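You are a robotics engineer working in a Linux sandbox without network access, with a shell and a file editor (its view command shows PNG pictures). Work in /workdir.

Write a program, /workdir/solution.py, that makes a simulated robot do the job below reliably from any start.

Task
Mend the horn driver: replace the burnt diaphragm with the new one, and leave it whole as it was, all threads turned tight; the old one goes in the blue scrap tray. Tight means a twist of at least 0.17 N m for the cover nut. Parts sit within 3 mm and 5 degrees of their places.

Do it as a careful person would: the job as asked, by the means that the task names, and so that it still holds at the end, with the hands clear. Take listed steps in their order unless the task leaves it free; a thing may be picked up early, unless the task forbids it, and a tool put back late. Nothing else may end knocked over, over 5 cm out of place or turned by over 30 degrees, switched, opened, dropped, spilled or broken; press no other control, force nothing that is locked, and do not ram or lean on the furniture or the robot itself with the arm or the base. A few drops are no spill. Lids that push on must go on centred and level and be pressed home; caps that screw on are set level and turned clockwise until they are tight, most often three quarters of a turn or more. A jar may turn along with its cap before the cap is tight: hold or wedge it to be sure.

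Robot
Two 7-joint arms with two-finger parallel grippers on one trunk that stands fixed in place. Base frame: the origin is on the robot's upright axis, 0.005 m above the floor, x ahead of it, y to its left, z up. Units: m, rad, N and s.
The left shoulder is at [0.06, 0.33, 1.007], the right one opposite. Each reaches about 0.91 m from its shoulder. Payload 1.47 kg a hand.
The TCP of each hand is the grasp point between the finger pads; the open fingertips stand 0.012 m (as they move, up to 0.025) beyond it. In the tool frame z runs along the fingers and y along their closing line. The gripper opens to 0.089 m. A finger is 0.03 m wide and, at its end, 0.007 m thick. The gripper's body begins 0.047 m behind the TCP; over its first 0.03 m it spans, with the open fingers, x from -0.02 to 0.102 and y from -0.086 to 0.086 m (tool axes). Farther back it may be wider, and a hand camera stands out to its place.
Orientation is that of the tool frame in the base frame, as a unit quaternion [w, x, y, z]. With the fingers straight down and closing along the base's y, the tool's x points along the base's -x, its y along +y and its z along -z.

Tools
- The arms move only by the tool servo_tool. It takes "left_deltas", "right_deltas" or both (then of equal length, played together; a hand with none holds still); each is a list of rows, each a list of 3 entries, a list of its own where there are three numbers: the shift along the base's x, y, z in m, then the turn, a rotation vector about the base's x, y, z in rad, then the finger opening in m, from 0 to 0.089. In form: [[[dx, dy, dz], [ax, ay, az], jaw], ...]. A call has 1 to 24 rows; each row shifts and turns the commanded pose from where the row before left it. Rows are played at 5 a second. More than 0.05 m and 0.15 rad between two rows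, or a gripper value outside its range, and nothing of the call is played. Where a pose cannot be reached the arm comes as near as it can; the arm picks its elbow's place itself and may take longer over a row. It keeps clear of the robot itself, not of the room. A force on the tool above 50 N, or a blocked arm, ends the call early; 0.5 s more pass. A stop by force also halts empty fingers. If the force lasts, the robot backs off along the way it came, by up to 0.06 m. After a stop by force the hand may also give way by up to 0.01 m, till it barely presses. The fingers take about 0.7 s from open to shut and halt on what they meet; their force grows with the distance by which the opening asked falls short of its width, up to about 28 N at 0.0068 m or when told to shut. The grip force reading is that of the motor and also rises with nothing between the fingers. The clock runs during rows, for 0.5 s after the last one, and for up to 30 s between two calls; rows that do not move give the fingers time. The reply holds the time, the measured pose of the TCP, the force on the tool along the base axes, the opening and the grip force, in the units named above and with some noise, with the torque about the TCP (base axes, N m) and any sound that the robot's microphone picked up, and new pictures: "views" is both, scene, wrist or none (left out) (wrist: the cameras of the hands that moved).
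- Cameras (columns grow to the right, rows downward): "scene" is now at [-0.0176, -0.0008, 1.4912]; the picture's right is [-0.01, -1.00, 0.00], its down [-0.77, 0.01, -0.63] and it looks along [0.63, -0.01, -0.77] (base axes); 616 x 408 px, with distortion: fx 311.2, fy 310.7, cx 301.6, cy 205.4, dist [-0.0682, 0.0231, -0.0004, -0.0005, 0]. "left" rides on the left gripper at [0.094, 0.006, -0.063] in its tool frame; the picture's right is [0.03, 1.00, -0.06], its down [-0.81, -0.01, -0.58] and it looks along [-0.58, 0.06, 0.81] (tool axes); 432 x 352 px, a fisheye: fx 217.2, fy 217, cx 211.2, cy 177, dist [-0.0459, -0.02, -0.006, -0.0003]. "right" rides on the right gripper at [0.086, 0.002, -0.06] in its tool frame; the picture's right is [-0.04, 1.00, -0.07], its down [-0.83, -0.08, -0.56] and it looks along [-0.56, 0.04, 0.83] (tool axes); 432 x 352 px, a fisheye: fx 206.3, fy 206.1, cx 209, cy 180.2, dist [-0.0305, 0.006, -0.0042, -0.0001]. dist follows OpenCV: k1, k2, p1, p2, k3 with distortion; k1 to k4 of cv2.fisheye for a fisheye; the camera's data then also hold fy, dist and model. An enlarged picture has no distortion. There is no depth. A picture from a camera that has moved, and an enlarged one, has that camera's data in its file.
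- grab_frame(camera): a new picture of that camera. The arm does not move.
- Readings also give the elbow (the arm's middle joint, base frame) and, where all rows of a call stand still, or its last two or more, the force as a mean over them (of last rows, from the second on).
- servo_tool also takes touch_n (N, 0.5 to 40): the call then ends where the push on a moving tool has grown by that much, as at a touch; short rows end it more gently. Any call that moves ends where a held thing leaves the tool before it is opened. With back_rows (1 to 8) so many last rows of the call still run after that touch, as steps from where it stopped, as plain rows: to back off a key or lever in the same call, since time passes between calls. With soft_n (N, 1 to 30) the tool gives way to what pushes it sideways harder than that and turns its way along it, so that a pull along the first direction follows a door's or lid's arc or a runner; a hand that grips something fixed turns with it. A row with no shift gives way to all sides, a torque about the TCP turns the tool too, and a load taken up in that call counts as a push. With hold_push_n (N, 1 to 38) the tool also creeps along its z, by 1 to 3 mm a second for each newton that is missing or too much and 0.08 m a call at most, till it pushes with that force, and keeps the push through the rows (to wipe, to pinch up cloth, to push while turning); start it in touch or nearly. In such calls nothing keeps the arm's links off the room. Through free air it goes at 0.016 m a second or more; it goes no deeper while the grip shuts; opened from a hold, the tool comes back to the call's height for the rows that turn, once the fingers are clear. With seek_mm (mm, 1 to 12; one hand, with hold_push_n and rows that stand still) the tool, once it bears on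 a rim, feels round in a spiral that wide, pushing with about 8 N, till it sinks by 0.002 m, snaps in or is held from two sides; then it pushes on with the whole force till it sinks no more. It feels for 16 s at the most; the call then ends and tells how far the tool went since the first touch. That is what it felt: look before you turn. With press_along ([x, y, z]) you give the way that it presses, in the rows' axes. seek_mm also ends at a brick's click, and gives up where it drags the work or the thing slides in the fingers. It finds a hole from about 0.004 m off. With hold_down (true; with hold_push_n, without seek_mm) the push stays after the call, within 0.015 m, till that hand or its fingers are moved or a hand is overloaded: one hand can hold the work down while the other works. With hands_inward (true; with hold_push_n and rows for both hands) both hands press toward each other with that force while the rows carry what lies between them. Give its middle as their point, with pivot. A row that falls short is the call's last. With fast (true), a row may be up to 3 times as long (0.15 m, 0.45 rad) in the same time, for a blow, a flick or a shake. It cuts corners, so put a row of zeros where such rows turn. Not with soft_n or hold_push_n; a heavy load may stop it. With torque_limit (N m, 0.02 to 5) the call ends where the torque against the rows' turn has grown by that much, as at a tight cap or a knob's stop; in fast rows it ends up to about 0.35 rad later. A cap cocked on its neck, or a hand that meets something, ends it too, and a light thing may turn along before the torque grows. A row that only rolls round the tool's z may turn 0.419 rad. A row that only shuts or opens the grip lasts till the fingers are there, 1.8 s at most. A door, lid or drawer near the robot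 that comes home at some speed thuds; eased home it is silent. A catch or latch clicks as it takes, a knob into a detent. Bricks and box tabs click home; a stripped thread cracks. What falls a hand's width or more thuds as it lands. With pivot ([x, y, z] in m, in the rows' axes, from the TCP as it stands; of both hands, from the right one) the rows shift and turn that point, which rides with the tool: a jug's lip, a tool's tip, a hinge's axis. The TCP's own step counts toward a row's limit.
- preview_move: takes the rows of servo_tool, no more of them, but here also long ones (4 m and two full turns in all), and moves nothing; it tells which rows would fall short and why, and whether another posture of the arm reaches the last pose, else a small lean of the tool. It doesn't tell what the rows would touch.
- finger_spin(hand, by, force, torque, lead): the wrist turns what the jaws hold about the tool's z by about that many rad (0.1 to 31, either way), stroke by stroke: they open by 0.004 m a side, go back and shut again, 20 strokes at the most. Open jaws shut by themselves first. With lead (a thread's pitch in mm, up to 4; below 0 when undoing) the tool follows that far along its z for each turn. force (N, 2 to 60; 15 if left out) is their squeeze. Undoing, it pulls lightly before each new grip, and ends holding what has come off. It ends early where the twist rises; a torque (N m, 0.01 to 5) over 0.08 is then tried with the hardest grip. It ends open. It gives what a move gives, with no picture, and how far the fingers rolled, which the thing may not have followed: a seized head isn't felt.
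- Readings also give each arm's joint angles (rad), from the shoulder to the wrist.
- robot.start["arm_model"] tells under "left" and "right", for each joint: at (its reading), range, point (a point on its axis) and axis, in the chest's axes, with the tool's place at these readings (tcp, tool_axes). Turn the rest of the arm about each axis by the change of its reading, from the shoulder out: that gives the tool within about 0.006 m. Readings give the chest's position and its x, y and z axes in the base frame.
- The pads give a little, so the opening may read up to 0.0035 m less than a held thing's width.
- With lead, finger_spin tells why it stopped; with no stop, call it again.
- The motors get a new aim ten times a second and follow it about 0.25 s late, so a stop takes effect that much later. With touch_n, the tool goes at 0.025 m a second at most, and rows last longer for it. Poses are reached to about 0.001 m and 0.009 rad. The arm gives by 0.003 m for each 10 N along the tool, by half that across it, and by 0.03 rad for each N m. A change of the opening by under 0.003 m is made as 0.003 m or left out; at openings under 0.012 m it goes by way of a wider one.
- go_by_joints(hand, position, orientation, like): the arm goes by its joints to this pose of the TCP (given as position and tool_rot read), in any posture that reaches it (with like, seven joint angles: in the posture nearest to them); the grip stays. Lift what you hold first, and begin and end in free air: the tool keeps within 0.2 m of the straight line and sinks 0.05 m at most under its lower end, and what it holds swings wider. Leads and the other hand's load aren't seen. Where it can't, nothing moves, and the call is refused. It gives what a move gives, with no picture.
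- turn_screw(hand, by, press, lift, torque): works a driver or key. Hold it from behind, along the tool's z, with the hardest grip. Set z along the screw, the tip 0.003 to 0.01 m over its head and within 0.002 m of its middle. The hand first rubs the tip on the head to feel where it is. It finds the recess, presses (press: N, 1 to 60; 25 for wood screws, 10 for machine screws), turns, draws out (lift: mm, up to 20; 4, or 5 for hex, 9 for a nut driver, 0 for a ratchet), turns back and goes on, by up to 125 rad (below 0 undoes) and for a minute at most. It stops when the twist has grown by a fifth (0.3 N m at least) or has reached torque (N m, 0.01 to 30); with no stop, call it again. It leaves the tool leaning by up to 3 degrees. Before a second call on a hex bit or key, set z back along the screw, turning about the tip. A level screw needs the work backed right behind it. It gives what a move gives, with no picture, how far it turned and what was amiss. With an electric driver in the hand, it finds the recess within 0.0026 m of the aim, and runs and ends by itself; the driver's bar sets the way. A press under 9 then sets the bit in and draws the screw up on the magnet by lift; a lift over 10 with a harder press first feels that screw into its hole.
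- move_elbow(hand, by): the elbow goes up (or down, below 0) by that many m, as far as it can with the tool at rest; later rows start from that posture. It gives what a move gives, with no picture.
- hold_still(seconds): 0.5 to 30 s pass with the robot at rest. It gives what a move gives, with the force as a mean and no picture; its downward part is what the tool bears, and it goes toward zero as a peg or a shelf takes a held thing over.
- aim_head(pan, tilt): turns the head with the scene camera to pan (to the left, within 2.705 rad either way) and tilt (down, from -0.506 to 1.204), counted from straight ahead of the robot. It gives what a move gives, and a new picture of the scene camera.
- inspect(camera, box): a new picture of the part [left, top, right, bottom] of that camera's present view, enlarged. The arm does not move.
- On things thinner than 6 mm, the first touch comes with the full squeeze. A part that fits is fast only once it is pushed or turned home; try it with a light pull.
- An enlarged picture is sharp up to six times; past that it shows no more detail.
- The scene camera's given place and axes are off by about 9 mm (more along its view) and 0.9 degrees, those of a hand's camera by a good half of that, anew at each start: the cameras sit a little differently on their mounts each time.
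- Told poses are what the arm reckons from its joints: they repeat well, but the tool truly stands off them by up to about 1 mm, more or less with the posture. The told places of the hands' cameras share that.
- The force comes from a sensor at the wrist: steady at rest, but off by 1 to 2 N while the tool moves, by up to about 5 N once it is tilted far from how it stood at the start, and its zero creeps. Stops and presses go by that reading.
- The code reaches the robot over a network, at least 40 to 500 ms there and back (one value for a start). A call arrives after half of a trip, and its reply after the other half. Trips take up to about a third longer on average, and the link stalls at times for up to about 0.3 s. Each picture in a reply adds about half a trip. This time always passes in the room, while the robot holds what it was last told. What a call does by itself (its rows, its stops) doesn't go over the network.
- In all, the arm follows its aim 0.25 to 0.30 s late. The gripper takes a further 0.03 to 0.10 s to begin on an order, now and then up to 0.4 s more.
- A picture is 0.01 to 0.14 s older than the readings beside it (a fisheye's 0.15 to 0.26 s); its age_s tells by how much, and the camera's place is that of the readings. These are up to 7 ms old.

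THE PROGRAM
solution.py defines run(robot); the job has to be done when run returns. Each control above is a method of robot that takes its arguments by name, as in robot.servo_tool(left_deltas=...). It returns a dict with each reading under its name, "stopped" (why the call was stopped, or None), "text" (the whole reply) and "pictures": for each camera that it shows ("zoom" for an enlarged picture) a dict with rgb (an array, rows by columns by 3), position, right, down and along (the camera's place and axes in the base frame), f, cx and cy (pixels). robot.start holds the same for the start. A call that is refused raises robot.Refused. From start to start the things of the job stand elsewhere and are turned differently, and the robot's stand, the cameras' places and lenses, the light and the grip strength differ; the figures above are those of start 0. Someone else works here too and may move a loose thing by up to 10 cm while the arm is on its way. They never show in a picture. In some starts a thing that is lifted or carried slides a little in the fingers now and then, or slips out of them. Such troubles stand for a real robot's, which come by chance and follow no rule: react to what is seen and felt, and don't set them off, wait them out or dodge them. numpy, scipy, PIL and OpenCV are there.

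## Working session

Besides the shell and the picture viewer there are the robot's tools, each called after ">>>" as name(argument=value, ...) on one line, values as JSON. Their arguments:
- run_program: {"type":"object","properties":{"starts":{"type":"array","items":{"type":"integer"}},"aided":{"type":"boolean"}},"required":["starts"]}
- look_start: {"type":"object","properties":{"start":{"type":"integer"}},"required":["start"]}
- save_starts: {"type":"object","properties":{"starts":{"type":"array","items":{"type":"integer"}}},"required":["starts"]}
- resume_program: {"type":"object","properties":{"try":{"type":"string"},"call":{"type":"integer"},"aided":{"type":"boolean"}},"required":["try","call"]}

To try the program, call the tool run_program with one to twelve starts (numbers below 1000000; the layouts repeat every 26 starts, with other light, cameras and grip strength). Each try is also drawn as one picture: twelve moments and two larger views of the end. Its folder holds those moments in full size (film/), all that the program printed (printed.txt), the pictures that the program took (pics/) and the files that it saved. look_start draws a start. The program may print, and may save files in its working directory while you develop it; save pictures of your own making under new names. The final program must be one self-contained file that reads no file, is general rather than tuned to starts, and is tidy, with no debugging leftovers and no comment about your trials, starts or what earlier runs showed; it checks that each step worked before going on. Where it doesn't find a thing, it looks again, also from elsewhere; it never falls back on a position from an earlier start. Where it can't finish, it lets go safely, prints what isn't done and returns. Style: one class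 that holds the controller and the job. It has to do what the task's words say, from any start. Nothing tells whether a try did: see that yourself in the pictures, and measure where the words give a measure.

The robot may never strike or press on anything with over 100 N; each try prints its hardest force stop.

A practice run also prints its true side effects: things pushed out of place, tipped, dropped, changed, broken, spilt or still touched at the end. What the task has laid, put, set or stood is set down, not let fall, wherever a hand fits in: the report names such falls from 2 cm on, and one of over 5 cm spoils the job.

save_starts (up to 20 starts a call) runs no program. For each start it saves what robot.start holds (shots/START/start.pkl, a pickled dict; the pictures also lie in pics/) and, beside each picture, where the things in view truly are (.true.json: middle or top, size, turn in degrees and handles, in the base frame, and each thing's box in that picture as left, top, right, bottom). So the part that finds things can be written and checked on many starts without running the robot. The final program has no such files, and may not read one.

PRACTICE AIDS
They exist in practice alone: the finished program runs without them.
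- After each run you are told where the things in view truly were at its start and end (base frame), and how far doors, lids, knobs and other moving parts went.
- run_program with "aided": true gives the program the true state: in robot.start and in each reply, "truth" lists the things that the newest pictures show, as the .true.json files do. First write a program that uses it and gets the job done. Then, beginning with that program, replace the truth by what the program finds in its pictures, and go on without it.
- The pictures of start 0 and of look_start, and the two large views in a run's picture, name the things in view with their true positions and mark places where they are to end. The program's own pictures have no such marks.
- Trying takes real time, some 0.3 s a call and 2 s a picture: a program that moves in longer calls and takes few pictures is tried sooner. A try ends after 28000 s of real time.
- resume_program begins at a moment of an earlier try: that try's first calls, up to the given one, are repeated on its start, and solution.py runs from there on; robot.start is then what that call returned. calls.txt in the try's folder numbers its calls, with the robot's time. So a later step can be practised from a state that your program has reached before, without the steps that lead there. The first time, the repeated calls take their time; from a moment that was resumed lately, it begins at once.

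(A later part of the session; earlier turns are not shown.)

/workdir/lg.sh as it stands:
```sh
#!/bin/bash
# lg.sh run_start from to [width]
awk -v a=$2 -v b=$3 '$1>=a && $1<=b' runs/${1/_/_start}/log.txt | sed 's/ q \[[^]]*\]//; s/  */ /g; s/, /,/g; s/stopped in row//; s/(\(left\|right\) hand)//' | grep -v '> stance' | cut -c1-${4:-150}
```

```bash
cd /workdir && sed -n 420,780p core.py
```

```text
        offsets, weights = steps[1 + peaks.argmax(1)], peaks.max(1) / (peaks.max(1) + 0.1)

        def misses(other):
            moved = self.project(picture, self.frame(other).apply(points) + other[:3]) - pixels
            return weights * ((moved * normals).sum(1) - offsets) / width
        return misses

    def fit(self, pictures, tubes, poses, free=(0, 1), slack=0.0007):
        """Takes the best of some poses and refines its free entries; returns the pose and its match."""
        pose = poses[np.argmax(sum(self.match(picture, tubes, poses, slack) for picture in pictures))]
        basis = np.eye(6)[list(free)] * [1, 1, 1, 30, 30, 30] * 0.001
        for span in (0.002, 0.0012, 0.0008, 0.0006):
            edges = [self.nearest_edges(picture, tubes, pose, span) for picture in pictures]
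            change = least_squares(lambda x: np.concatenate([misses(pose + x @ basis) for misses in edges] + [0.01 * x]),
                                   np.zeros(len(basis)), loss='cauchy', f_scale=0.2).x
            pose = pose + change @ basis
        return pose, min(self.match(picture, tubes, pose[None], 0.0003)[0] for picture in pictures)

    def coloured(self, picture, part, poses):
        """Which of the poses have the part's colour on their upper face."""
        face = (self.circle(part.face, 16) + part.tubes[0, 3] * UP) * self.scale
        tints = self.sample(picture['tints'], self.project(picture, poses[:, None, :3] + face))
        return (COLOURS[part.colour](*tints) & tints.any(0)).mean(1) > 0.45

    def spot(self, pictures, part, poses, free=(0, 1), slack=0.0007):
        """The pose of a part that is seen at about one of the given poses, or None."""
        poses = poses[self.coloured(pictures[-1], part, poses)]
        if not len(poses):
            return None
        pose, score = self.fit(pictures, part.tubes, poses, free, slack)
        if part is self.cover and not part.mounted:
            poses = self.around(pose, 0, 1, turns=np.radians(np.arange(-60, 60, 2)))
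            pose, score = self.fit(pictures, part.tubes, poses, (*free, 3))
        return pose if score > 0.35 else None

    def spot_tray(self, picture, centre, reach):
        """The tray's pose and size from the largest deep blue patch, or None."""
        cell = 0.002
        line = np.arange(-reach, reach, cell)
        points = np.stack(np.meshgrid(centre[0] + line, centre[1] + line, self.bench + 0.7 * TRAY_RIM), -1)[:, :, 0]
        blue = COLOURS['deep blue'](*cv2.split(picture['tints'])) & ~self.silhouettes(picture, 0.004)
        plan = self.sample(blue.astype(np.float32), self.project(picture, points))[0] > 0.5
        patches = cv2.findContours(plan.astype(np.uint8), cv2.RETR_EXTERNAL, cv2.CHAIN_APPROX_NONE)[0]
        boxes = [box for box in map(cv2.minAreaRect, patches) if 0.035 < min(box[1]) * cell < 0.13]
        if not boxes:
            return None
        middle, size, angle = max(boxes, key=lambda box: min(box[1]))
        pose = np.r_[centre[:2] - reach + np.array(middle) * cell, self.bench, np.radians(angle), 0, 0]
        return SimpleNamespace(pose=pose, size=np.array(size) * cell)

    # ------------------------------------------------------------------ room on the bench

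    def silhouettes(self, picture, margin, tray=False):
        """A mask of the known things in a picture."""
        bodies = [(thing.pose[:3] + self.circle(self.radius(thing) + margin, 24), self.height(thing))
                  for thing in self.standing()]
        if tray:
            corners = np.array([[1, 1, 0], [1, -1, 0], [-1, -1, 0], [-1, 1, 0]]) * np.r_[self.tray.size / 2 + margin, 0]
            bodies.append((self.tray.pose[:3] + self.frame(self.tray.pose).apply(corners), TRAY_RIM))
        mask = np.zeros(picture['rgb'].shape[:2], np.uint8)
        for foot, height in bodies:
            pixels = np.clip(self.project(picture, np.vstack([foot, foot + height * UP])), -5000, 5000)
            cv2.fillConvexPoly(mask, cv2.convexHull(pixels.astype(np.int32)), 1)
        return mask > 0

    def map_bench(self, picture):
        """Maps the room between the other things on the bench, and how high they can be at most."""
        tints = picture['tints']
        slope = np.linalg.norm(np.dstack([cv2.Sobel(tints, -1, 1, 0), cv2.Sobel(tints, -1, 0, 1)]), axis=2) / 8
        plain = (np.hypot(tints[..., 0], tints[..., 1]) < 0.09) & (tints[..., 2] > -0.8) & (slope < 0.035)
        labels = ndimage.label(ndimage.binary_erosion(plain, iterations=2))[0]
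        bench = labels == 1 + np.bincount(labels.ravel(), minlength=2)[1:].argmax()
        bench = ndimage.binary_dilation(bench, iterations=4)
        outline = cv2.fillConvexPoly(np.zeros(bench.shape, np.float32), cv2.convexHull(cv2.findNonZero(np.uint8(bench))), 1)
        labels = ndimage.label(~(bench | self.silhouettes(picture, 0.014, tray=True)))[0]
        clutter = ((labels > 0) & (np.bincount(labels.ravel())[labels] > 25)).astype(np.float32)
        cell, levels = 0.005, np.arange(0, 0.2, 0.005)
        points = np.stack(np.meshgrid(np.arange(0.3, 1.05, cell), np.arange(-0.7, 0.8, cell), self.bench), -1)[:, :, 0]
        on_bench = self.sample(outline, self.project(picture, points))[0] > 0.5
        hidden = self.sample(clutter, self.project(picture, points[:, :, None] + levels[:, None] * UP))[0] > 0.5
        self.map = SimpleNamespace(points=points, cell=cell, height=np.cumprod(hidden, 2).sum(2) * 0.005 * on_bench,
                                   room=ndimage.distance_transform_edt(on_bench & ~hidden[..., 0]) * cell)

    def mapped(self, layer, points):
        return self.sample(layer, (points[..., :2] - self.map.points[0, 0, :2]) / self.map.cell)[0]

    def skyline(self, points, but=None):
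        """The level of the highest thing under each point."""
        level = self.bench + self.mapped(self.map.height, points)
        outside = self.outside_tray(points)
        level = np.maximum(level, self.bench + TRAY_RIM * ((outside > -TRAY_WALL) & (outside < 0.012)))
        for thing in self.standing(but):
            tubes = thing.tubes * self.scale
            tops = thing.pose[:3] + self.frame(thing.pose).apply(tubes[:, [0, 1, 3]])
            for top, radius in zip(tops, tubes[:, 4]):
                under = np.linalg.norm(points[..., :2] - top[:2], axis=-1) < radius + 0.003
                level = np.maximum(level, top[2] * under)
        return level

    def crowding(self, tcp, yaw, lean, jaw, but):
        """How deep the hand would reach into other things."""
        tip = np.interp(jaw, *FINGERTIP)
        fingers = [(x, side * (jaw / 2 + out), z) for x in (-0.015, 0, 0.015) for side in (-1, 1)
                   for out, z in ((0.008, tip), (0.014, tip - 0.016), (0.025, -0.012), (0.04, -0.028))]
        body = [(x, y, -0.04) for x in np.arange(-0.04, 0.125, 0.02) for y in np.arange(-0.08, 0.085, 0.02)
                if abs(y) < 0.05 or abs(x) < 0.05]
        points = tcp + self.attitude(yaw, lean).apply(fingers + body)
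        depths = np.maximum(self.skyline(points, but) - points[:, 2], 0)
        return depths.max() + depths.mean()

    def stance(self, hand, part, point, offset, yaw, count=24, leans=(0.0,)):
        """The cost, yaw and lean that best bring an offset (tool axes) to a point.

        The yaws tried are count even steps round from the given one."""
        choices = []
        for turn in self.wrap(2 * np.pi / count * np.arange(count)):
            roll = self.wrap(yaw + turn - self.bearing(hand, point))
            for lean in leans if abs(roll) < ROLL + 0.1 else ():
                heading = self.bearing(hand, point) + roll
                tcp = point - self.attitude(heading, lean).apply(offset) + 0.015 * abs(lean) * UP
                cost = (50 * max(0, self.overreach(hand, tcp + 0.025 * UP, heading, lean))
                        + 10 * self.crowding(tcp, heading, lean, part.width * self.scale + 0.01, part)
                        + 0.3 * abs(lean) + 0.006 * abs(turn) + 0.001 * roll ** 2)
                choices.append((cost, heading, lean))
        return min(choices)

    def room(self, points, things):
        """The distance from points to the nearest of some things, the tray, the clutter or the bench's edge."""
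        gaps = [np.linalg.norm(points[:, :2] - thing.pose[:2], axis=1) - self.radius(thing) for thing in things]
        return np.min([self.mapped(self.map.room, points), self.outside_tray(points), *gaps], axis=0)

    def free_place(self, part, hands):
        """A roomy place near the driver that the given hands can reach."""
        points = self.map.points.reshape(-1, 3)
        room = self.room(points, self.standing(part)) - self.radius(part)
        away = np.linalg.norm(points - self.driver.pose[:3], axis=1)
        cost = np.abs(away - 0.16) + 2 * np.maximum(0.055 - room, 0) + 30 * np.maximum(0.025 - room, 0)
        for hand in hands:
            cost += 50 * np.maximum(self.overreach(hand, points + TRAVEL * UP) + 0.01, 0)
        return points[cost.argmin()]

    # ------------------------------------------------------------------ finding things

    def overview(self, pan=0.1):
        """A picture of the bench from the head, with the arms out of the way."""
        for hand in self.hands:
            self.rest(hand)
        if pan != self.head.pan:
            self.call('aim_head', pan=pan, tilt=0.8)
            self.call('hold_still', seconds=1.0)
            self.head.pan, self.head.lens = pan, self.snap(self.head)['raw']
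        rows, columns = self.head.lens['rgb'].shape[:2]
        return self.enlarge(self.head, [0.2 * columns, 0.25 * rows, 0.8 * columns, 0.72 * rows])

    def bench_poses(self, rise=0.0):
        """Level poses all over the part of the bench that the arms can reach."""
        grid = np.meshgrid(np.arange(0.4, 0.95, 0.003), np.arange(-0.65, 0.7, 0.003), self.bench + rise, 0, 0, 0)
        return np.stack(grid, -1).reshape(-1, 6)

    def from_head(self, name, spot):
        """What spot finds in a picture from the head, which turns to both sides if need be."""
        for pan in (0.1, -0.35, 0.55):
            found = spot(self.overview(pan))
            if found is not None:
                return found
        raise RuntimeError(f'the {name} was not found')

    def survey_driver(self):
        """Finds the driver roughly, from the head."""
        def spot(picture):
            poses = self.bench_poses()
            if self.cover.mounted:
                poses = poses[self.coloured(picture, self.cover, poses + np.r_[self.cover.seat, 0, 0, 0])]
            else:
                poses = poses[np.linalg.norm(poses[:, :2] - self.driver.pose[:2], axis=1) < 0.15]
            if not len(poses):
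                return None
            tubes = self.assembly()
            pose = self.fit([picture], tubes[~tubes[:, :2].any(1)], poses, slack=0.002)[0]
            pose[3] = 0.0 if self.driver.pose is None else self.driver.pose[3]
            poses = self.around(pose, 0.012, 0.002, turns=np.radians(np.arange(-60, 60, 3)))
            pose, score = self.fit([self.zoom(self.head, pose[:3] + 0.05 * UP, 0.1)], tubes, poses, (0, 1, 3), 0.0014)
            return pose if score > 0.25 else None
        self.set_driver(self.from_head('driver', spot))

    def survey_bench(self):
        """Finds the tray and the new diaphragm from the head, and maps the rest."""
        self.tray = self.from_head('tray', lambda picture: self.spot_tray(picture, np.array([0.45, 0.0]), 0.55))
        if not self.new.mounted:
            self.new.pose = self.from_head(
                self.new.name, lambda picture: self.spot([picture], self.new, self.bench_poses(), slack=0.002))
        self.map_bench(self.overview())

    def calibrate(self, hand, marks):
        """Finds how a hand's camera truly sits, and where some parts are, by seeing them from all round.

        A shift of camera and parts together along the vertical stays open."""
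        lift = np.array([self.height(mark) * UP for mark in marks])
        guess = np.array([mark.pose[:3] for mark in marks]) + lift
        tops, fix, views = guess, hand.fix, []

        def misses(x):
            angles = [(self.project(self.corrected(raw, x[:6]), x[6:].reshape(-1, 3)) - pixels) / raw['f']
                      for raw, pixels in views]
            return np.r_[np.ravel(angles) / 0.001, x[:3] / 0.004, x[3:6] / 0.01, (x[6:] - guess.ravel()) / 0.03]

        for roll, height in ((2.0, 0.15), (2.0, 0.065), (0.0, 0.065), (-2.0, 0.065), (-2.0, 0.15)):
            self.travel(hand, tops[0], self.bearing(hand, tops[0]) + roll * hand.side, jaw=0.089,
                        height=max(tops[0, 2] - self.bench, 0.07) + height)
            if hand.white is None:
                self.snap(hand)
            reach = 0.026 if views else 0.05
            picture = self.zoom(hand, tops[0] - lift[0], self.radius(marks[0]) + reach - 0.01)
            poses = self.around(np.r_[tops[0] - lift[0], marks[0].pose[3:]], reach, 0.002, np.arange(-0.024, 0.025, 0.008))
            seen = []
            for mark in marks:
                if seen:
                    seat = self.frame(seen[0]).apply(mark.seat - marks[0].seat) * self.scale
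                    poses = self.around(seen[0] + np.r_[seat, 0, 0, 0], 0.012, 0.001)
                seen.append(self.spot([picture], mark, poses, (0, 1, 2), 0.0007 if seen else 0.0014))
                if seen[-1] is None:
                    raise RuntimeError(f'the {mark.name} is not where it was seen')
            views.append((picture['raw'], self.project(picture, np.array(seen)[:, :3] + lift)))
            result = least_squares(misses, np.r_[fix, tops.ravel()], loss='soft_l1', x_scale='jac')
            fix, tops = result.x[:6], result.x[6:].reshape(-1, 3)
        if np.abs(result.fun).max() > 7:
            raise RuntimeError(f'the views of the {marks[0].name} do not agree')
        hand.fix = fix
        return tops, self.axes(picture['raw']) @ UP

    def check_driver(self, hand):
        """Measures the driver's pose from above, and looks for it afresh if it has been moved away."""
        for _ in range(3):
            centre = self.driver.pose[:3]
            bearing = self.bearing(hand, centre)
            yaw = bearing + np.clip(hand.yaw - bearing, -2.0, 2.0)
            self.travel(hand, centre - 0.03 * self.along(yaw), yaw, jaw=0.089, height=TRAVEL + 0.02)
            picture = self.zoom(hand, centre + POST_TOP * UP, 0.078)
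            poses = self.around(self.driver.pose, 0.016, 0.002, turns=np.radians(np.arange(-12, 13, 3)))
            pose, score = self.fit([picture], self.assembly(), poses, (0, 1, 3), 0.0014)
            if score > 0.35:
                self.set_driver(pose)
                return picture
            self.survey_driver()
        raise RuntimeError('the driver cannot be made out')

    def examine(self, hand, part, pose):
        """The whole pose of a part that lies about there, from two views, or None."""
        pictures = []
        for roll in (0.9, -0.9):
            yaw = self.bearing(hand, pose) + roll
            self.travel(hand, pose[:3] - 0.03 * self.along(yaw), yaw, jaw=0.089, height=TRAVEL + 0.02)
            pictures.append(self.zoom(hand, pose[:3], self.radius(part) + 0.035))
        poses = self.around(pose, 0.026, 0.002, np.arange(-0.024, 0.025, 0.004))
        return self.spot(pictures, part, poses, (0, 1, 2, 4, 5), 0.0014)

    def resting_poses(self, part, centre, reach):
        """Where a stray part could lie about a centre: on the bench, in the tray, on the cover or on the driver."""
        poses = self.around(np.r_[centre[:2], self.bench, part.pose[3], 0, 0], reach, 0.003)
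        poses[:, 2] += TRAY_FLOOR * (self.outside_tray(poses) < 0)
        for thing in self.standing(part):
            away = np.linalg.norm(poses[:, :2] - thing.pose[:2], axis=1)
            if thing.colour == part.colour:
                poses = poses[away > self.radius(thing)]
            elif not thing.threaded:
                top = thing.pose[2] + thing.tubes[0, 3] * self.scale
                poses[:, 2] = np.maximum(poses[:, 2], top * (away < self.radius(thing)))
        return poses

    def search(self, part):
        """Finds a part that has been moved or has fallen: from the hand, and from the head."""
        hand, last = self.main, part.pose[:3].copy()
        behind = self.driver.pose[:3] + [0.1, 0, 0]
        views = [(hand, last), (self.head, last), (hand, behind)] + [(self.head, last + to) for to in self.circle(0.22, 6)]
        for camera, centre in views:
            centre = np.r_[centre[:2], self.bench]
            if camera is hand:
                yaw = self.bearing(hand, centre)
                self.travel(hand, centre + 0.02 * self.along(yaw), yaw, jaw=0.089, height=0.24)
            else:
                self.overview()
            picture = self.zoom(camera, centre + 0.02 * UP, 0.14 + self.radius(part))
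            pose = self.spot([picture], part, self.resting_poses(part, centre, 0.15), (0, 1, 2), 0.002)
            if pose is not None:
                pose = self.examine(hand, part, pose)
            if pose is not None:
                part.pose, part.lost = pose, False
                return
        raise RuntimeError(f'the {part.name} was not found')

    def sight(self, hand, part):
        """Measures a part's place from close by; it counts as lost if it isn't there."""
        picture = self.zoom(hand, part.pose[:3], self.radius(part) + 0.014)
        pose = self.spot([picture], part, self.around(part.pose, 0.018, 0.001))
        if pose is None or part.mounted and np.linalg.norm(pose[:2] - part.pose[:2]) > 0.004:
            part.lost = not part.mounted
            raise RuntimeError(f'the {part.name} is not where it was')
        if not part.mounted:
            part.pose = pose

    def sight_tray(self, hand):
        """Measures the tray from above, following it till two looks agree."""
        for _ in range(4):
            centre = self.tray.pose[:3]
            yaw = self.bearing(hand, centre)
            self.travel(hand, centre - 0.05 * self.along(yaw), yaw)
            tray = self.spot_tray(self.snap(hand), centre, 0.22)
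            if tray is None:
                break
            self.tray = tray
            if np.linalg.norm(tray.pose[:3] - centre) < 0.02 and tray.size.min() > 0.068:
                return
        raise RuntimeError('the tray is not where it was')

    # ------------------------------------------------------------------ handling

    def check_hold(self, hand):
        part = hand.holding
        if part and self.read(hand, 'width') < 0.5 * part.width:
            part.pose, part.lost, hand.holding = self.held_pose(hand), True, None
            raise RuntimeError(f'the {part.name} slipped out of the fingers')

    def note_hold(self, hand, part, pose):
        position, rotation = self.measured(hand)
        hand.holding, part.pose, part.mounted = part, pose, False
        part.offset, part.grip_yaw = rotation.inv().apply(pose[:3] - position), hand.yaw - pose[3]

    def held_pose(self, hand):
        position, rotation = self.measured(hand)
        return np.r_[position + rotation.apply(hand.holding.offset), hand.yaw - hand.holding.grip_yaw, 0, 0]

    def sight_held(self, hand):
        """Measures how the part sits in the fingers; returns its tilt."""
        part, expected = hand.holding, self.held_pose(hand)
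        picture = self.zoom(hand, expected[:3], self.radius(part) + 0.008)
        pose = self.spot([picture], part, self.around(expected, 0.01, 0.001, (-0.004, 0)), (0, 1, 2, 4, 5))
        if pose is None:
            raise RuntimeError(f'the {part.name} cannot be made out in the fingers')
        tilt = np.hypot(*pose[4:])
        if abs(pose[2] - expected[2]) < 0.002 and tilt < 0.05:
            pose = self.fit([picture], part.tubes, self.around(np.r_[expected[:3], pose[3], 0, 0], 0.01, 0.001))[0]
        self.note_hold(hand, part, pose)
        return tilt

    def grip_stance(self, hand, part):
        offset = (np.interp(part.width * self.scale, *FINGERTIP) + part.grip) * UP
        if part is self.cover or part.mounted:
            return self.stance(hand, part, part.pose[:3], offset, part.pose[3] + part.grip_yaw, 6)
        return self.stance(hand, part, part.pose[:3], offset, hand.yaw, leans=(0.0, 0.1, 0.2, 0.3, 0.4))

    def reach_for(self, hand, part, yaw, lean=0.0):
        """Brings the open fingers round a part, after a last look from just above it."""
        def grip_point():
            tip = part.pose[:3] + (part.grip + 0.013 * lean) * UP
            return tip - self.attitude(yaw, lean).apply(UP) * np.interp(part.width * self.scale, *FINGERTIP)
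        above = (self.height(part) - part.grip + 0.008) * UP
        if part.mounted:
            above[2] = max(above[2], (STUD_TOP - part.seat[2]) * self.scale + 0.003)
        self.travel(hand, grip_point(), yaw, lean, part.width * self.scale + 0.012)
        self.move(hand, grip_point() + above, guard=6, pause=2)
        self.sight(hand, part)
```

```bash
cd /workdir && sed -n 780,1133p core.py
```

```text
        self.sight(hand, part)
        self.settle(hand, grip_point() + above)
        self.move(hand, grip_point(), guard=6, step=0.003, pause=2)

    def grasp(self, hand, part):
        self.move(hand, jaw=0.0, pause=2)
        if abs(self.read(hand, 'width') - part.width * self.scale) > 0.004:
            raise RuntimeError(f'the fingers missed the {part.name}')

    def release(self, hand):
        if hand.holding:
            hand.holding.pose, hand.holding = self.held_pose(hand), None
        self.move(hand, jaw=min(0.089, self.read(hand, 'width') + 0.009), pause=1)
        self.move(hand, hand.position + 0.03 * UP, step=0.01)

    def pick(self, hand, part):
        if part.threaded and part.mounted:
            self.unscrew(hand, part)
        else:
            self.reach_for(hand, part, *self.grip_stance(hand, part)[1:])
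            self.grasp(hand, part)
        self.note_hold(hand, part, part.pose)
        self.move(hand, hand.position + 0.025 * UP, guard=14)

    def put_down(self, hand, hands=()):
        """Sets what the hand holds on a free place of the bench, where these hands reach it too."""
        part = hand.holding
        place = self.free_place(part, [hand, self.main, *hands])
        _, yaw, lean = self.stance(hand, part, place, part.offset, hand.yaw, leans=(hand.lean,))
        goal = place - self.attitude(yaw, lean).apply(part.offset)
        self.travel(hand, goal, yaw, lean)
        self.move(hand, goal + 0.012 * UP, guard=5)
        self.touch_down(hand, goal[2])
        self.release(hand)
        part.pose[2] = self.bench
        self.sight(hand, part)

    def lower_onto_seat(self, hand, part, first_touch, home):
        """Lowers a held part till it is no more than home over its seat, feeling round for the way in."""
        seat = self.seat_pose(part)
        if part.threaded:
            yaw = self.stroke_yaws(hand, part, seat)[1]
        elif part is self.cover:
            yaw = self.stance(hand, part, seat[:3], part.offset, seat[3] + part.grip_yaw, 3)[1]
        else:
            yaw = self.stance(hand, part, seat[:3], part.offset, seat[3], 6)[1]
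        turned = part.grip_yaw
        self.travel(hand, seat[:3] - self.attitude(yaw).apply(part.offset), yaw)
        clear = (STUD_TOP - part.seat[2]) * self.scale + 0.008
        self.move(hand, seat[:3] - self.attitude(yaw).apply(part.offset) + clear * UP, guard=5, pause=2)
        if self.sight_held(hand) > 0.07:
            raise RuntimeError(f'the {part.name} hangs askew in the fingers')
        self.move(hand, yaw=yaw + part.grip_yaw - turned)
        goal = seat[:3] - self.measured(hand)[1].apply(part.offset)
        self.settle(hand, goal + clear * UP)
        self.move(hand, goal + (first_touch + 0.003) * UP, guard=5)
        for aside in np.vstack([np.zeros(3), self.circle(0.001, 6), self.circle(0.002, 8)]):
            self.settle(hand, goal + hand.rotation.apply(aside) + (first_touch + 0.003) * UP)
            gap = self.touch_down(hand, goal[2], 5.0)
            if gap < home:
                return gap
            self.move(hand, np.r_[hand.position[:2], goal[2] + first_touch + 0.003])
        raise RuntimeError(f'the {part.name} does not go onto its seat')

    def slide_driver(self, pose):
        """Slides the driver along the bench by its throat."""
        hand = self.main
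        for _ in range(4):
            self.check_driver(hand)
            way = pose - self.driver.pose
            if np.linalg.norm(way[:2]) < 0.004:
                return
            offset = (np.interp(self.cover.width, *FINGERTIP) + self.cover.grip) * UP
            yaw = self.stance(hand, self.cover, self.cover.pose[:3], offset, self.driver.pose[3], 6)[1]
            self.reach_for(hand, self.cover, yaw)
            self.grasp(hand, self.cover)
            goal = np.r_[self.read(hand, 'position')[:2] + way[:2], hand.position[2]]
            short = way[:2]
            for _ in range(3):
                self.move(hand, hand.position + np.r_[short, 0], guard=30, step=0.003, pause=2)
                short = goal[:2] - self.read(hand, 'position')[:2]
            self.move(hand, goal - np.r_[short, 0])
            self.release(hand)
            self.set_driver(np.r_[pose[:2] - short, self.driver.pose[2:]])

    # ------------------------------------------------------------------ threads

    def stroke_yaws(self, hand, nut, pose):
        """The two ends of the widest turn that the hand has room for on a nut."""
        yaws = self.bearing(hand, pose) + np.linspace(-ROLL, ROLL, 13)
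        tcp = pose[:3] + (np.interp(nut.width, *FINGERTIP) + nut.grip) * UP
        depths = np.array([self.crowding(tcp, yaw, 0.0, nut.width, nut) for yaw in yaws])
        spans = [(first, last) for first in range(13) for last in range(first + 4, 13)]
        first, last = min(spans, key=lambda span: depths[span[0]:span[1] + 1].max() - 0.001 * (span[1] - span[0]))
        return yaws[first], yaws[last]

    def stroke(self, hand, yaw, level, pull=0.0, **options):
        """Shuts the fingers and turns them to a yaw, following the thread to a level."""
        path = self.line(hand, jaw=0.0) + self.line(hand, np.r_[hand.position[:2], level], yaw, jaw=0.0, turn=0.4175)
        path += [path[-1] + np.r_[pull * UP, 0, 0, 0]] * (3 if pull else 1)
        return self.play(hand, path, **options)

    def regrip(self, hand, nut, yaw, position):
        """Opens the fingers and turns them back round the nut."""
        jaw = nut.width * self.scale + 0.01
        path = self.line(hand, jaw=jaw, lean=0.0) + self.line(hand, position, lean=0.0, jaw=jaw)
        count = int(abs(yaw - hand.yaw) / 0.4175) + 1
        path += [np.r_[position, heading, 0, jaw] for heading in np.linspace(hand.yaw, yaw, count + 1)[1:]]
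        stopped = self.play(hand, path + path[-1:] * 2)
        if stopped:
            raise RuntimeError(stopped)

    def unscrew(self, hand, nut):
        """Undoes a nut stroke by stroke, till a light pull lifts it."""
        first, last = self.stroke_yaws(hand, nut, nut.pose)
        self.reach_for(hand, nut, first)
        position, foot = hand.position.copy(), hand.position[2] - nut.pose[2]
        highest = position[2] - nut.proud + (STUD_TOP - NUT_SEAT - 0.002) * self.scale
        for _ in range(int(75 / (last - first))):
            idle = self.read(hand, 'contact_force')[2]
            position[2] = min(position[2] + LEAD * (last - first), highest)
            stopped = self.stroke(hand, last, position[2], pull=0.0025)
            nut.pose[2] = position[2] - foot
            nut.proud = nut.pose[2] - self.seat_pose(nut)[2]
            if abs(self.read(hand, 'width') - nut.width * self.scale) > 0.004:
                raise RuntimeError(f'the fingers missed {nut.name}')
            if not stopped and idle - self.read(hand, 'contact_force')[2] < 2.4:
                self.move(hand, hand.position + 0.0025 * UP, pause=2)
                if idle - self.read(hand, 'contact_force')[2] < 4.0:
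                    nut.pose[2] = self.read(hand, 'position')[2] - foot
                    return
            self.regrip(hand, nut, first, position)
        raise RuntimeError(f'{nut.name} does not come off')

    def screw_down(self, hand, nut):
        """Runs the nut in the fingers down its stud till the twist rises, and tightens it."""
        last, first = self.stroke_yaws(hand, nut, self.seat_pose(nut))
        lowest = self.seat_pose(nut)[2] + nut.grip + np.interp(nut.width, *FINGERTIP)
        position = hand.position.copy()
        for _ in range(int(75 / (first - last))):
            position[2] = max(position[2] - LEAD * (first - last), lowest)
            stopped = self.stroke(hand, last, position[2], torque_limit=0.12)
            self.regrip(hand, nut, first, position)
            nut.proud = position[2] - lowest
            if stopped and self.tighten(hand):
                return
            if stopped:
                self.regrip(hand, nut, first, position)
        raise RuntimeError(f'{nut.name} does not get tight')

    def tighten(self, hand):
        """Turns on in small steps and reads the twist at rest; tells whether it got high enough."""
        idle, twists = self.read(hand, 'moment')[2], []
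        self.move(hand, jaw=0.0, pause=2)
        while len(twists) < 16 and max(twists, default=0) < TIGHT_AIM:
            self.move(hand, yaw=hand.yaw - 0.04, pause=2)
            twists.append(self.read(hand, 'moment')[2] - idle)
        return max(twists[-3:]) >= TIGHT

    # ------------------------------------------------------------------ the job

    def measure_driver(self):
        """Finds the driver, its size and, by touching its throat, the height of the work."""
        self.survey_driver()
        hand = self.main = min(self.hands, key=lambda hand: self.overreach(hand, self.driver.pose[:3]))
        rough = self.cover.pose[:3].copy()
        tops, upward = self.calibrate(hand, [self.cover] + self.nuts)
        centre = tops[1:, :2].mean(0)
        studs = np.mean((tops[1:, :2] - centre) @ [1, 1j] / (np.array(STUDS) @ [1, 1j]))
        level = tops[0, 2] + np.interp(0, *FINGERTIP)
        self.travel(hand, centre, hand.yaw, jaw=0.0, height=level + 0.03 - self.bench)
        if not self.play(hand, self.line(hand, hand.position - 0.055 * UP, step=0.0024), touch_n=3.0):
            raise RuntimeError('the throat was not felt')
        self.move(hand, hand.position + 0.004 * UP, pause=2)
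        felt = hand.position[2] - 0.004
        felt += self.touch_down(hand, felt) - level
        hand.fix[:3] += felt * upward
        hand.calibrated, self.scale = True, abs(studs)
        self.bench = tops[0, 2] + felt - POST_TOP * self.scale - self.height(self.cover)
        for nut, top in zip(self.nuts, tops[1:]):
            nut.proud = top[2] + felt - self.height(nut) - self.bench - NUT_SEAT * self.scale
        self.set_driver(np.r_[centre, self.bench, np.angle(studs), 0, 0])
        self.head.fix[:3] += self.axes(self.head.lens) @ (self.cover.pose[:3] - rough)

    def bring_driver_near(self):
        """Pulls the driver toward the robot if the hand cannot stand upright over every nut."""
        poses = self.around(self.driver.pose, 0.1, 0.002)
        shifts = poses[:, :3] - self.driver.pose[:3]
        short = np.max([self.overreach(self.main, nut.pose[:3] + 0.055 * UP + shifts) for nut in self.nuts], axis=0)
        if short[len(short) // 2] < 0.002:
            return
        crowded = np.maximum(self.radius(self.driver) + 0.01 - self.room(poses[:, :3], []), 0)
        goal = poses[np.argmin(np.linalg.norm(shifts, axis=1) + 50 * np.maximum(short + 0.004, 0) + 5 * crowded)]
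        if np.linalg.norm(goal[:2] - self.new.pose[:2]) < self.radius(self.driver) + self.radius(self.new) + 0.02:
            self.pick(self.main, self.new)
            self.put_down(self.main)
        if self.home is None:
            self.home = self.driver.pose
        self.slide_driver(goal)

    def put_driver_back(self):
        if self.home is not None:
            self.slide_driver(self.home)

    def lay_ready(self, part, hand):
        """Gets a part to lie flat on the bench where the given hand can take it upright."""
        if part.lost:
            self.search(part)
        flat = abs(part.pose[2] - self.bench) < 0.003 and np.hypot(*part.pose[4:]) < 0.1
        if flat and self.overreach(hand, part.pose[:3] + 0.05 * UP) < 0:
            part.pose[[2, 4, 5]] = self.bench, 0, 0
            return
        if part.mounted:
            self.check_driver(self.main)
        taker = min(self.hands, key=lambda other: self.grip_stance(other, part)[0] + 0.07 * (other is not self.main))
        self.prepare_hand(taker, part)
        self.pick(taker, part)
        self.put_down(taker, [hand])

    def prepare_hand(self, hand, part):
        """Calibrates a hand's camera, before its first use, on a part that lies on the bench."""
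        if not hand.calibrated:
            part.lost = True
            (top,), upward = self.calibrate(hand, [part])
            hand.fix[:3] += (self.bench + self.height(part) - top[2]) * upward
            part.pose[:3], part.lost, hand.calibrated = np.r_[top[:2], self.bench], False, True

    def take_off(self, part):
        self.lay_ready(part, self.main)

    def scrap(self):
        """Sets the burnt diaphragm down in the tray."""
        part, leans = self.old, np.arange(0, 0.55, 0.05)

        def stance(hand, offset):
            return self.stance(hand, part, self.tray.pose[:3] + TRAY_FLOOR * UP, offset, self.tray.pose[3], 24, leans)
        if part.lost:
            self.search(part)
        if not part.mounted:
            self.survey_bench()
        hand = min(self.hands, key=lambda hand: stance(hand, 0.024 * UP)[0] + 0.09 * (hand is not self.main))
        if hand is self.main and part.mounted:
            self.check_driver(hand)
        else:
            self.lay_ready(part, hand)
            self.prepare_hand(hand, part)
        self.pick(hand, part)
        self.sight_tray(hand)
        _, yaw, lean = stance(hand, part.offset)
        floor = self.tray.pose[:3] + TRAY_FLOOR * UP
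        goal = floor + self.radius(part) * np.sin(lean) * UP - self.attitude(yaw, lean).apply(part.offset)
        self.travel(hand, goal, yaw, lean)
        self.move(hand, goal + 0.03 * UP, guard=5)
        self.move(hand, goal + 0.01 * UP, guard=5, step=0.002)
        self.touch_down(hand, goal[2], 2.5)
        self.release(hand)
        part.pose[2] = floor[2]
        self.sight(hand, part)
        self.sight_tray(hand)
        if self.outside_tray(part.pose) > -0.02:
            raise RuntimeError('the burnt diaphragm is not in the tray')

    def mount(self, part, first_touch):
        """Puts a part on its seat, where it may first touch that far over it, and checks that it sits."""
        hand = self.main
        self.lay_ready(part, hand)
        self.check_driver(hand)
        self.pick(hand, part)
        self.lower_onto_seat(hand, part, first_touch * self.scale, 0.0016)
        self.release(hand)
        self.check_seated(hand, part)

    def check_seated(self, hand, part):
        seat = self.seat_pose(part)
        picture = self.zoom(hand, seat[:3], self.radius(part) + 0.01)
        pose = self.spot([picture], part, self.around(seat, 0.01, 0.001), (0, 1, 4, 5))
        if pose is None or np.linalg.norm(pose[:2] - seat[:2]) > 0.002 or np.hypot(*pose[4:]) > 0.06:
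            part.lost = True
            raise RuntimeError(f'the {part.name} does not sit right')
        part.pose, part.mounted, part.proud = seat, True, 0.0

    def fasten(self, nut):
        """Puts a nut on its stud and turns it tight."""
        hand = self.main
        if nut.mounted:
            self.check_driver(hand)
            self.reach_for(hand, nut, self.stroke_yaws(hand, nut, self.seat_pose(nut))[1])
        else:
            self.lay_ready(nut, hand)
            self.check_driver(hand)
            self.pick(hand, nut)
            stud = (STUD_TOP - NUT_SEAT) * self.scale
            nut.proud = self.lower_onto_seat(hand, nut, stud, stud - 0.0025)
            nut.mounted, hand.holding = True, None
        self.screw_down(hand, nut)
        self.release(hand)
        seat = self.seat_pose(nut)
        picture = self.zoom(hand, seat[:3], self.radius(nut) + 0.012)
        pose = self.spot([picture], nut, self.around(seat, 0, 1, np.arange(-0.002, 0.013, 0.0005)), (2,))
        if pose is None:
            nut.mounted, nut.lost = False, True
            raise RuntimeError(f'{nut.name} is not on its stud')
        nut.pose, nut.proud = pose, pose[2] - seat[2]
        if nut.proud > 0.002:
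            raise RuntimeError(f'{nut.name} stands clear of the cover')

    def make_safe(self):
        """After a setback: sets down what is held, opens the fingers and lifts the hands."""
        for hand in self.hands:
            if hand.holding:
                self.move(hand, hand.position + 0.02 * UP)
                self.put_down(hand)
            elif not hand.resting:
                self.release(hand)

    def attempt(self, name, step, tries=6):
        for attempt in range(tries):
            try:
                if attempt:
                    self.make_safe()
                step()
                return True
            except (RuntimeError, self.robot.Refused) as setback:
                print(f'{name}: {setback}')
        return False

    def plan(self):
        return [
            *[(f'move the {hand.name} arm aside', partial(self.fold, hand)) for hand in self.hands[::-1]],
            ('find the driver', self.measure_driver),
            ('find the tray and the new diaphragm', self.survey_bench),
            ('bring the driver within reach', self.bring_driver_near),
            *[(f'take off {part.name}', partial(self.take_off, part)) for part in [*self.nuts, self.cover, self.ring]],
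            ('scrap the burnt diaphragm', self.scrap),
            ('fit the new diaphragm', partial(self.mount, self.new, 0.003)),
            ('fit the spacer ring', partial(self.mount, self.ring, 0.004)),
            ('fit the cover', partial(self.mount, self.cover, STUD_TOP - POST_TOP)),
            *[(f'tighten {nut.name}', partial(self.fasten, nut)) for nut in self.nuts],
            ('put the driver back in its place', self.put_driver_back),
        ]

    def run(self):
        steps = self.plan()
        while steps and self.attempt(*steps[0]):
            steps.pop(0)
        if steps:
            self.attempt('let go', self.make_safe, 2)
        for hand in self.hands:
            self.attempt('clear the hands', partial(self.rest, hand), 2)
        print('Not done: ' + ', '.join(name for name, _ in steps) if steps else 'The horn driver is mended.')


def run(robot):
    HornMender(robot).run()
```

```bash
cd /workdir && grep -n "SETBACK\|=====" runs/013_start1/log.txt | cut -c1-160; ./lg.sh 013_1 235 275 170
```

```text
1:   0    0.0  ===== move the right arm aside
2:   1    4.7  ===== move the left arm aside
3:   2    9.5  ===== find the driver
39:  23   55.1  ===== find the tray and the new diaphragm
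45:  29   63.1  ===== bring the driver within reach
130: 101  199.1  ===== take off nut 1
193: 148  343.9  ===== take off nut 2
266: 205  509.5  ===== take off nut 3
311: 235  611.6   SETBACK put_down RuntimeError('the nut 3 slipped out of the fingers')
324: 243  628.5  ===== take off cover
357: 259  664.5   SETBACK put_down RuntimeError('the cover is not where it was')
407: 286  727.8  ===== take off spacer ring
443: 306  773.5  ===== scrap the burnt diaphragm
484: 332  824.5  ===== fit the new diaphragm
525: 359  879.9  ===== fit the spacer ring
567: 387  931.6  ===== fit the cover
579: 393  948.2   SETBACK pick RuntimeError('the cover is not where it was')
644: 430 1032.6   SETBACK pick RuntimeError("stopped in row 10 (left hand): the force on the tool changed by as much as was asked; the commanded pose now lies o
660: 438 1048.4   SETBACK pick RuntimeError('the cover is not where it was')
702: 460 1104.4   SETBACK put_down RuntimeError("stopped in row 3 (left hand): the force on the tool changed by as much as was asked; the commanded pose now lie
714: 464 1113.2    SETBACK put_down RuntimeError("stopped in row 3 (left hand): the force on the tool changed by as much as was asked; the commanded pose now li
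726: 468 1122.1    SETBACK put_down RuntimeError("stopped in row 3 (left hand): the force on the tool changed by as much as was asked; the commanded pose now li
728: 468 1122.1  ===== let go
739: 472 1131.0    SETBACK put_down RuntimeError("stopped in row 3 (left hand): the force on the tool changed by as much as was asked; the commanded pose now li
751: 476 1139.9    SETBACK put_down RuntimeError("stopped in row 3 (left hand): the force on the tool changed by as much as was asked; the commanded pose now li
753: 476 1139.9  ===== clear the hands
756: 479 1146.4  ===== clear the hands
 235 611.6 . l 8 {} [0.7139,0.5068,0.892] F [-0.4,0.0,-0.6] M [0.0,-0.07,0.0] w 0.0 22.6  8 : the held thing left the tool; the comman
 235 611.6 NOTE ['heard: thud']
 235 611.6 SETBACK put_down RuntimeError('the nut 3 slipped out of the fingers')
 235 611.6 > make_safe
 236 613.0 . l 2 {} [0.7142,0.5065,0.8915] F [-0.6,-0.2,-0.3] M [0.03,-0.1,0.0] w 0.01 0.0 
 237 614.9 . l 4 {} [0.714,0.5065,0.9222] F [-0.6,0.2,-0.6] M [-0.04,-0.09,0.0] w 0.01 0.0 
 237 614.9 > search nut 3
 238 619.7 . l 19 {} [0.707,0.5035,0.9922] F [-0.3,-0.1,-0.2] M [0.0,-0.05,0.0] w 0.0887 0.1 
 239 619.7 fit#40 search nut 3 (0,1,2) [ 0.6543 0.5399 0.7445 -0.0227 0. 0. ] score 0.93 err [-2.7 1.9 -8.5] tilt 0
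 239 619.7 > examine left nut 3 [ 0.6543 0.5399 0.7445 -0.0227 0. 0. ]
 240 623.5 . l 10 {} [0.6444,0.5111,0.9122] F [-0.5,-0.2,0.0] M [0.03,-0.07,0.0] w 0.0887 0.0 
 242 628.5 . l 16 {} [0.6291,0.5562,0.9127] F [-0.1,-0.3,-0.2] M [0.03,-0.03,0.01] w 0.0887 0.0 
 243 628.5 fit#41 examine nut 3 (0,1,2,4,5) [ 0.6579 0.5391 0.7531 -0.0227 0.0273 -0.026 ] score 0.90 err [0.9 1.1 0.1] tilt 0
 243 628.5 < examine [ 0.6579 0.5391 0.7531 -0.0227 0.0273 -0.026 ]
 243 628.5 ===== take off cover
 243 628.5 > check_driver left
 244 632.0 . l 8 {} [0.691,0.3572,0.9123] F [-0.5,-0.3,0.1] M [0.03,-0.08,0.0] w 0.0887 0.0 
 245 632.0 fit#42 check_driver magnet (0,1,3) [ 0.7162 0.3418 0.7523 -0.02 0. 0. ] score 0.77 err [ 0.2 -0.2 0.3] tilt 0
 245 632.0 < stance ((1.439384787012641e-06),(-0.020026250882081553),0.0)
 245 632.0 < stance ((11.715501278318655),(-0.020026250882081542),0.0)
 245 632.0 > pick left cover
 245 632.0 < stance ((1.439384787012641e-06),(-0.020026250882081553),0.0)
 246 635.4 . l 7 {} [0.7161,0.342,0.8919] F [-0.3,-0.3,0.2] M [0.03,-0.05,0.0] w 0.0447 0.1 
 247 637.7 . l 3 {'touch_n': 6} [0.7162,0.342,0.8709] F [-0.4,-0.2,-0.2] M [0.02,-0.07,0.0] w 0.0447 0.0 
 248 637.7 fit#43 sight cover (0,1) [ 0.7162 0.3419 0.8127 -0.02 0. 0. ] score 0.69 err [ 0.2 -0.1 -0.3] tilt 0
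 249 640.2 . l 3 {} [0.7163,0.342,0.871] F [-0.4,-0.2,-0.1] M [0.02,-0.07,0.0] w 0.0447 0.0 
 250 643.2 . l 10 {'touch_n': 6} [0.7161,0.3423,0.8462] F [-0.4,-0.1,-0.3] M [0.01,-0.07,0.0] w 0.0447 0.1 
 251 645.3 . l 3 {} [0.7161,0.3421,0.8467] F [-0.2,0.0,0.1] M [-0.02,-0.11,0.03] w 0.0335 28.1 
 252 647.3 . l 1 {'touch_n': 14} [0.7161,0.3419,0.8709] F [-0.2,-0.2,-2.0] M [0.03,-0.04,0.0] w 0.0335 28.5 
 252 647.3 > put_down left 
 252 647.3 > free_place cover 
 252 647.3 < free_place [0.715 0.5 0.7523]
 252 647.3 < stance ((0.021202433487684032),(2.5979676271094125),(0.0))
 253 648.6 . l 1 {} [0.7157,0.3421,0.8913] F [0.0,-0.4,-3.1] M [0.04,0.02,0.0] w 0.0335 27.7 
 254 654.2 . l 23 {} [0.7157,0.4995,0.8918] F [-0.4,-0.4,-1.9] M [0.05,-0.07,0.0] w 0.0335 27.7 
 255 659.0 . l 3 {'touch_n': 5} [0.7152,0.4994,0.7984] F [-0.3,-0.3,-1.0] M [-0.04,-0.03,0.03] w 0.0335 27.9 
 255 659.0 > touch_down left 0.7863
 256 661.0 . l 19 {'touch_n': 3.0} [0.7155,0.4996,0.7961] F [-0.3,-0.3,-1.7] M [0.02,-0.02,0.0] w 0.0335 27.8  5 : the force on the tool changed by as much
 256 661.0 < touch_down 0.009792189286868203
 257 662.6 . l 2 {} [0.7156,0.4996,0.7961] F [-0.4,-0.6,0.1] M [0.08,-0.07,0.0] w 0.0432 0.1 
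 258 664.5 . l 4 {} [0.7149,0.4995,0.8261] F [-0.5,-0.1,-0.2] M [0.01,-0.06,0.0] w 0.0432 0.1 
 259 664.5 fit#44 sight cover (0,1) [0.7229 0.4936 0.7523 2.598 0. 0. ] score 0.33 err [ 6.9 -5.4 2.3] tilt 8
 259 664.5 fit#45 sight cover (0,1,3) [0.7229 0.4935 0.7523 2.7309 0. 0. ] score 0.34 err [ 6.9 -5.5 2.3] tilt 8
 259 664.5 SETBACK put_down RuntimeError('the cover is not where it was')
 259 664.5 > make_safe
 260 667.1 . l 2 {} [0.7148,0.4994,0.8261] F [-0.4,-0.3,0.3] M [0.04,-0.06,-0.01] w 0.052 0.1 
 261 668.9 . l 4 {} [0.715,0.4994,0.8562] F [-0.5,-0.2,-0.1] M [0.02,-0.08,0.0] w 0.052 0.1 
 261 668.9 > search cover
 262 670.9 . l 1 {} [0.7151,0.4999,0.891] F [-0.5,-0.7,-0.5] M [0.08,-0.08,0.0] w 0.052 0.0 
 263 676.2 . l 21 {} [0.7095,0.4984,0.9917] F [-0.2,-0.4,0.3] M [0.05,-0.04,0.0] w 0.0887 0.1 
 264 676.2 fit#46 search cover (0,1,2) [0.7151 0.4995 0.7559 2.598 0. 0. ] score 0.76 err [-0.9 0.5 5.9] tilt 8
 264 676.2 fit#47 search cover (0,1,2,3) [0.7151 0.4995 0.7558 2.5937 0. 0. ] score 0.76 err [-0.9 0.5 5.8] tilt 8
 264 676.2 > examine left cover [0.7151 0.4995 0.7558 2.5937 0. 0. ]
 265 680.0 . l 9 {} [0.7025,0.4726,0.9114] F [-0.1,-0.2,0.1] M [0.01,-0.03,0.0] w 0.0887 0.0 
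 267 685.0 . l 16 {} [0.6913,0.5175,0.9115] F [-0.6,-0.1,0.0] M [0.01,-0.09,-0.01] w 0.0887 0.0 
 268 685.0 fit#48 examine cover (0,1,2,4,5) [0.7138 0.5 0.7619 2.5937 0.0305 0.1359] score 0.95 err [-2.2 1. 11.9] tilt 8
 268 685.0 fit#49 examine cover (0,1,2,4,5,3) [0.7138 0.5 0.7619 2.5919 0.0307 0.1369] score 0.95 err [-2.2 1. 11.9] tilt 8
 268 685.0 < examine [0.7138 0.5 0.7619 2.5919 0.0307 0.1369]
 268 685.0 < stance ((0.0054641712794866746),(2.5919082819973687),0.0)
 268 685.0 < stance ((17.324769380324764),(2.5919082819973687),0.0)
 268 685.0 > pick left cover
 268 685.0 < stance ((0.0054641712794866746),(2.5919082819973687),0.0)
 269 693.5 . l 24 {} [0.7124,0.5006,0.8926] F [-0.2,0.1,0.1] M [-0.04,-0.03,0.0] w 0.0452 0.2 
 270 695.1 . l 3 {} [0.7139,0.5,0.8918] F [-0.6,-0.2,-0.1] M [0.01,-0.09,0.0] w 0.0452 0.1 
 271 699.5 . l 4 {'touch_n': 6} [0.7133,0.4999,0.8197] F [-0.8,0.1,0.0] M [-0.03,-0.12,0.0] w 0.0452 0.1 
 272 699.5 fit#50 sight cover (0,1) [0.7137 0.5002 0.7619 2.5919 0.0307 0.1369] score 0.76 err [-2.3 1.2 11.9] tilt 8
 272 699.5 fit#51 sight cover (0,1,3) [0.7137 0.5003 0.7619 2.592 0.0307 0.1369] score 0.76 err [-2.3 1.3 11.9] tilt 8
 273 702.1 . l 3 {} [0.7133,0.4999,0.8197] F [-0.9,-0.2,0.2] M [0.01,-0.14,0.0] w 0.0452 0.0 
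 274 703.7 . l 3 {} [0.7133,0.5,0.8197] F [-0.7,-0.3,0.1] M [0.03,-0.11,0.0] w 0.0452 0.0 
 275 705.4 . l 3 {} [0.7142,0.5009,0.8198] F [-0.8,-0.1,-0.1] M [0.0,-0.12,-0.01] w 0.0452 0.0 
```

```bash
cd /workdir && grep -n "SETBACK\|=====" runs/013_start10/log.txt | cut -c1-160; ./lg.sh 013_10 168 177 170
```

```text
1:   0    0.0  ===== move the right arm aside
2:   1    4.4  ===== move the left arm aside
3:   2    9.0  ===== find the driver
39:  23   45.8  ===== find the tray and the new diaphragm
45:  29   54.0  ===== bring the driver within reach
89:  65  111.6  ===== take off nut 1
132:  92  185.1  ===== take off nut 2
177: 121  271.4  ===== take off nut 3
227: 155  370.1  ===== take off cover
264: 175  403.1   SETBACK put_down RuntimeError('the cover is not where it was')
310: 198  443.6  ===== take off spacer ring
346: 218  480.0  ===== scrap the burnt diaphragm
431: 275  578.8  ===== fit the new diaphragm
504: 323  664.9  ===== fit the spacer ring
548: 353  711.1  ===== fit the cover
560: 359  721.0   SETBACK pick RuntimeError('the cover is not where it was')
609: 385  765.3   SETBACK put_down RuntimeError('the cover is not where it was')
669: 417  824.8   SETBACK pick RuntimeError('the cover is not where it was')
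786: 489  947.9    SETBACK touch_down RuntimeError('nothing was felt under the hand')
821: 508  981.5   SETBACK pick RuntimeError("stopped in row 9 (left hand): the force on the tool changed by as much as was asked; the commanded pose now lies on
842: 521 1003.1   SETBACK pick RuntimeError("stopped in row 10 (left hand): the force on the tool changed by as much as was asked; the commanded pose now lies o
844: 521 1003.1  ===== let go
848: 523 1005.9  ===== clear the hands
851: 526 1011.5  ===== clear the hands
 168 390.6 . l 1 {'touch_n': 14} [0.6443,0.0537,0.8731] F [0.1,-0.3,-2.3] M [0.06,0.01,0.02] w 0.0331 27.2 
 168 390.6 > put_down left 
 168 390.6 > free_place cover 
 168 390.6 < free_place [0.74 0.24 0.7542]
 168 390.6 < stance ((0.00018691815233465753),(0.3007521785848192),(0.0))
 169 391.7 . l 1 {} [0.6444,0.0532,0.8944] F [0.1,-0.1,-2.0] M [0.03,0.02,0.0] w 0.0331 27.9 
 170 394.0 . l 8 {} [0.7396,0.2407,0.8935] F [0.2,0.0,-2.0] M [0.01,0.02,0.02] w 0.0331 28.4 
 171 398.4 . l 3 {'touch_n': 5} [0.7402,0.2408,0.8025] F [1.3,0.6,2.0] M [-0.21,0.01,0.07] w 0.0331 27.7 
 171 398.4 > touch_down left 0.7881
 172 400.4 . l 20 {'touch_n': 3.0} [0.7398,0.2406,0.8001] F [0.1,0.5,-0.4] M [-0.06,0.0,0.02] w 0.0331 27.5  7 : the force on the tool changed by as much
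 172 400.4 < touch_down 0.011998877175352307
 173 401.7 . l 2 {} [0.7398,0.2397,0.8] F [0.0,-0.2,-0.3] M [0.03,-0.01,0.0] w 0.0415 0.1 
 174 403.1 . l 4 {} [0.7399,0.2409,0.8296] F [0.1,-0.2,-0.1] M [0.02,0.02,0.0] w 0.0415 0.1 
 175 403.1 fit#40 sight cover (0,1) [0.7375 0.2396 0.7542 0.3008 0. 0. ] score 0.34 err [-2.5 -2.4 5.2] tilt 9
 175 403.1 fit#41 sight cover (0,1,3) [0.7375 0.2396 0.7542 0.3027 0. 0. ] score 0.35 err [-2.5 -2.4 5.2] tilt 9
 175 403.1 SETBACK put_down RuntimeError('the cover is not where it was')
 175 403.1 > make_safe
 176 404.9 . l 2 {} [0.7399,0.2407,0.8293] F [0.3,0.0,-0.3] M [-0.01,0.05,0.01] w 0.0508 0.0 
 177 406.4 . l 4 {} [0.7396,0.2404,0.8597] F [0.0,-0.3,-0.1] M [0.05,0.01,0.0] w 0.0508 0.1 
 177 406.4 > search cover
```

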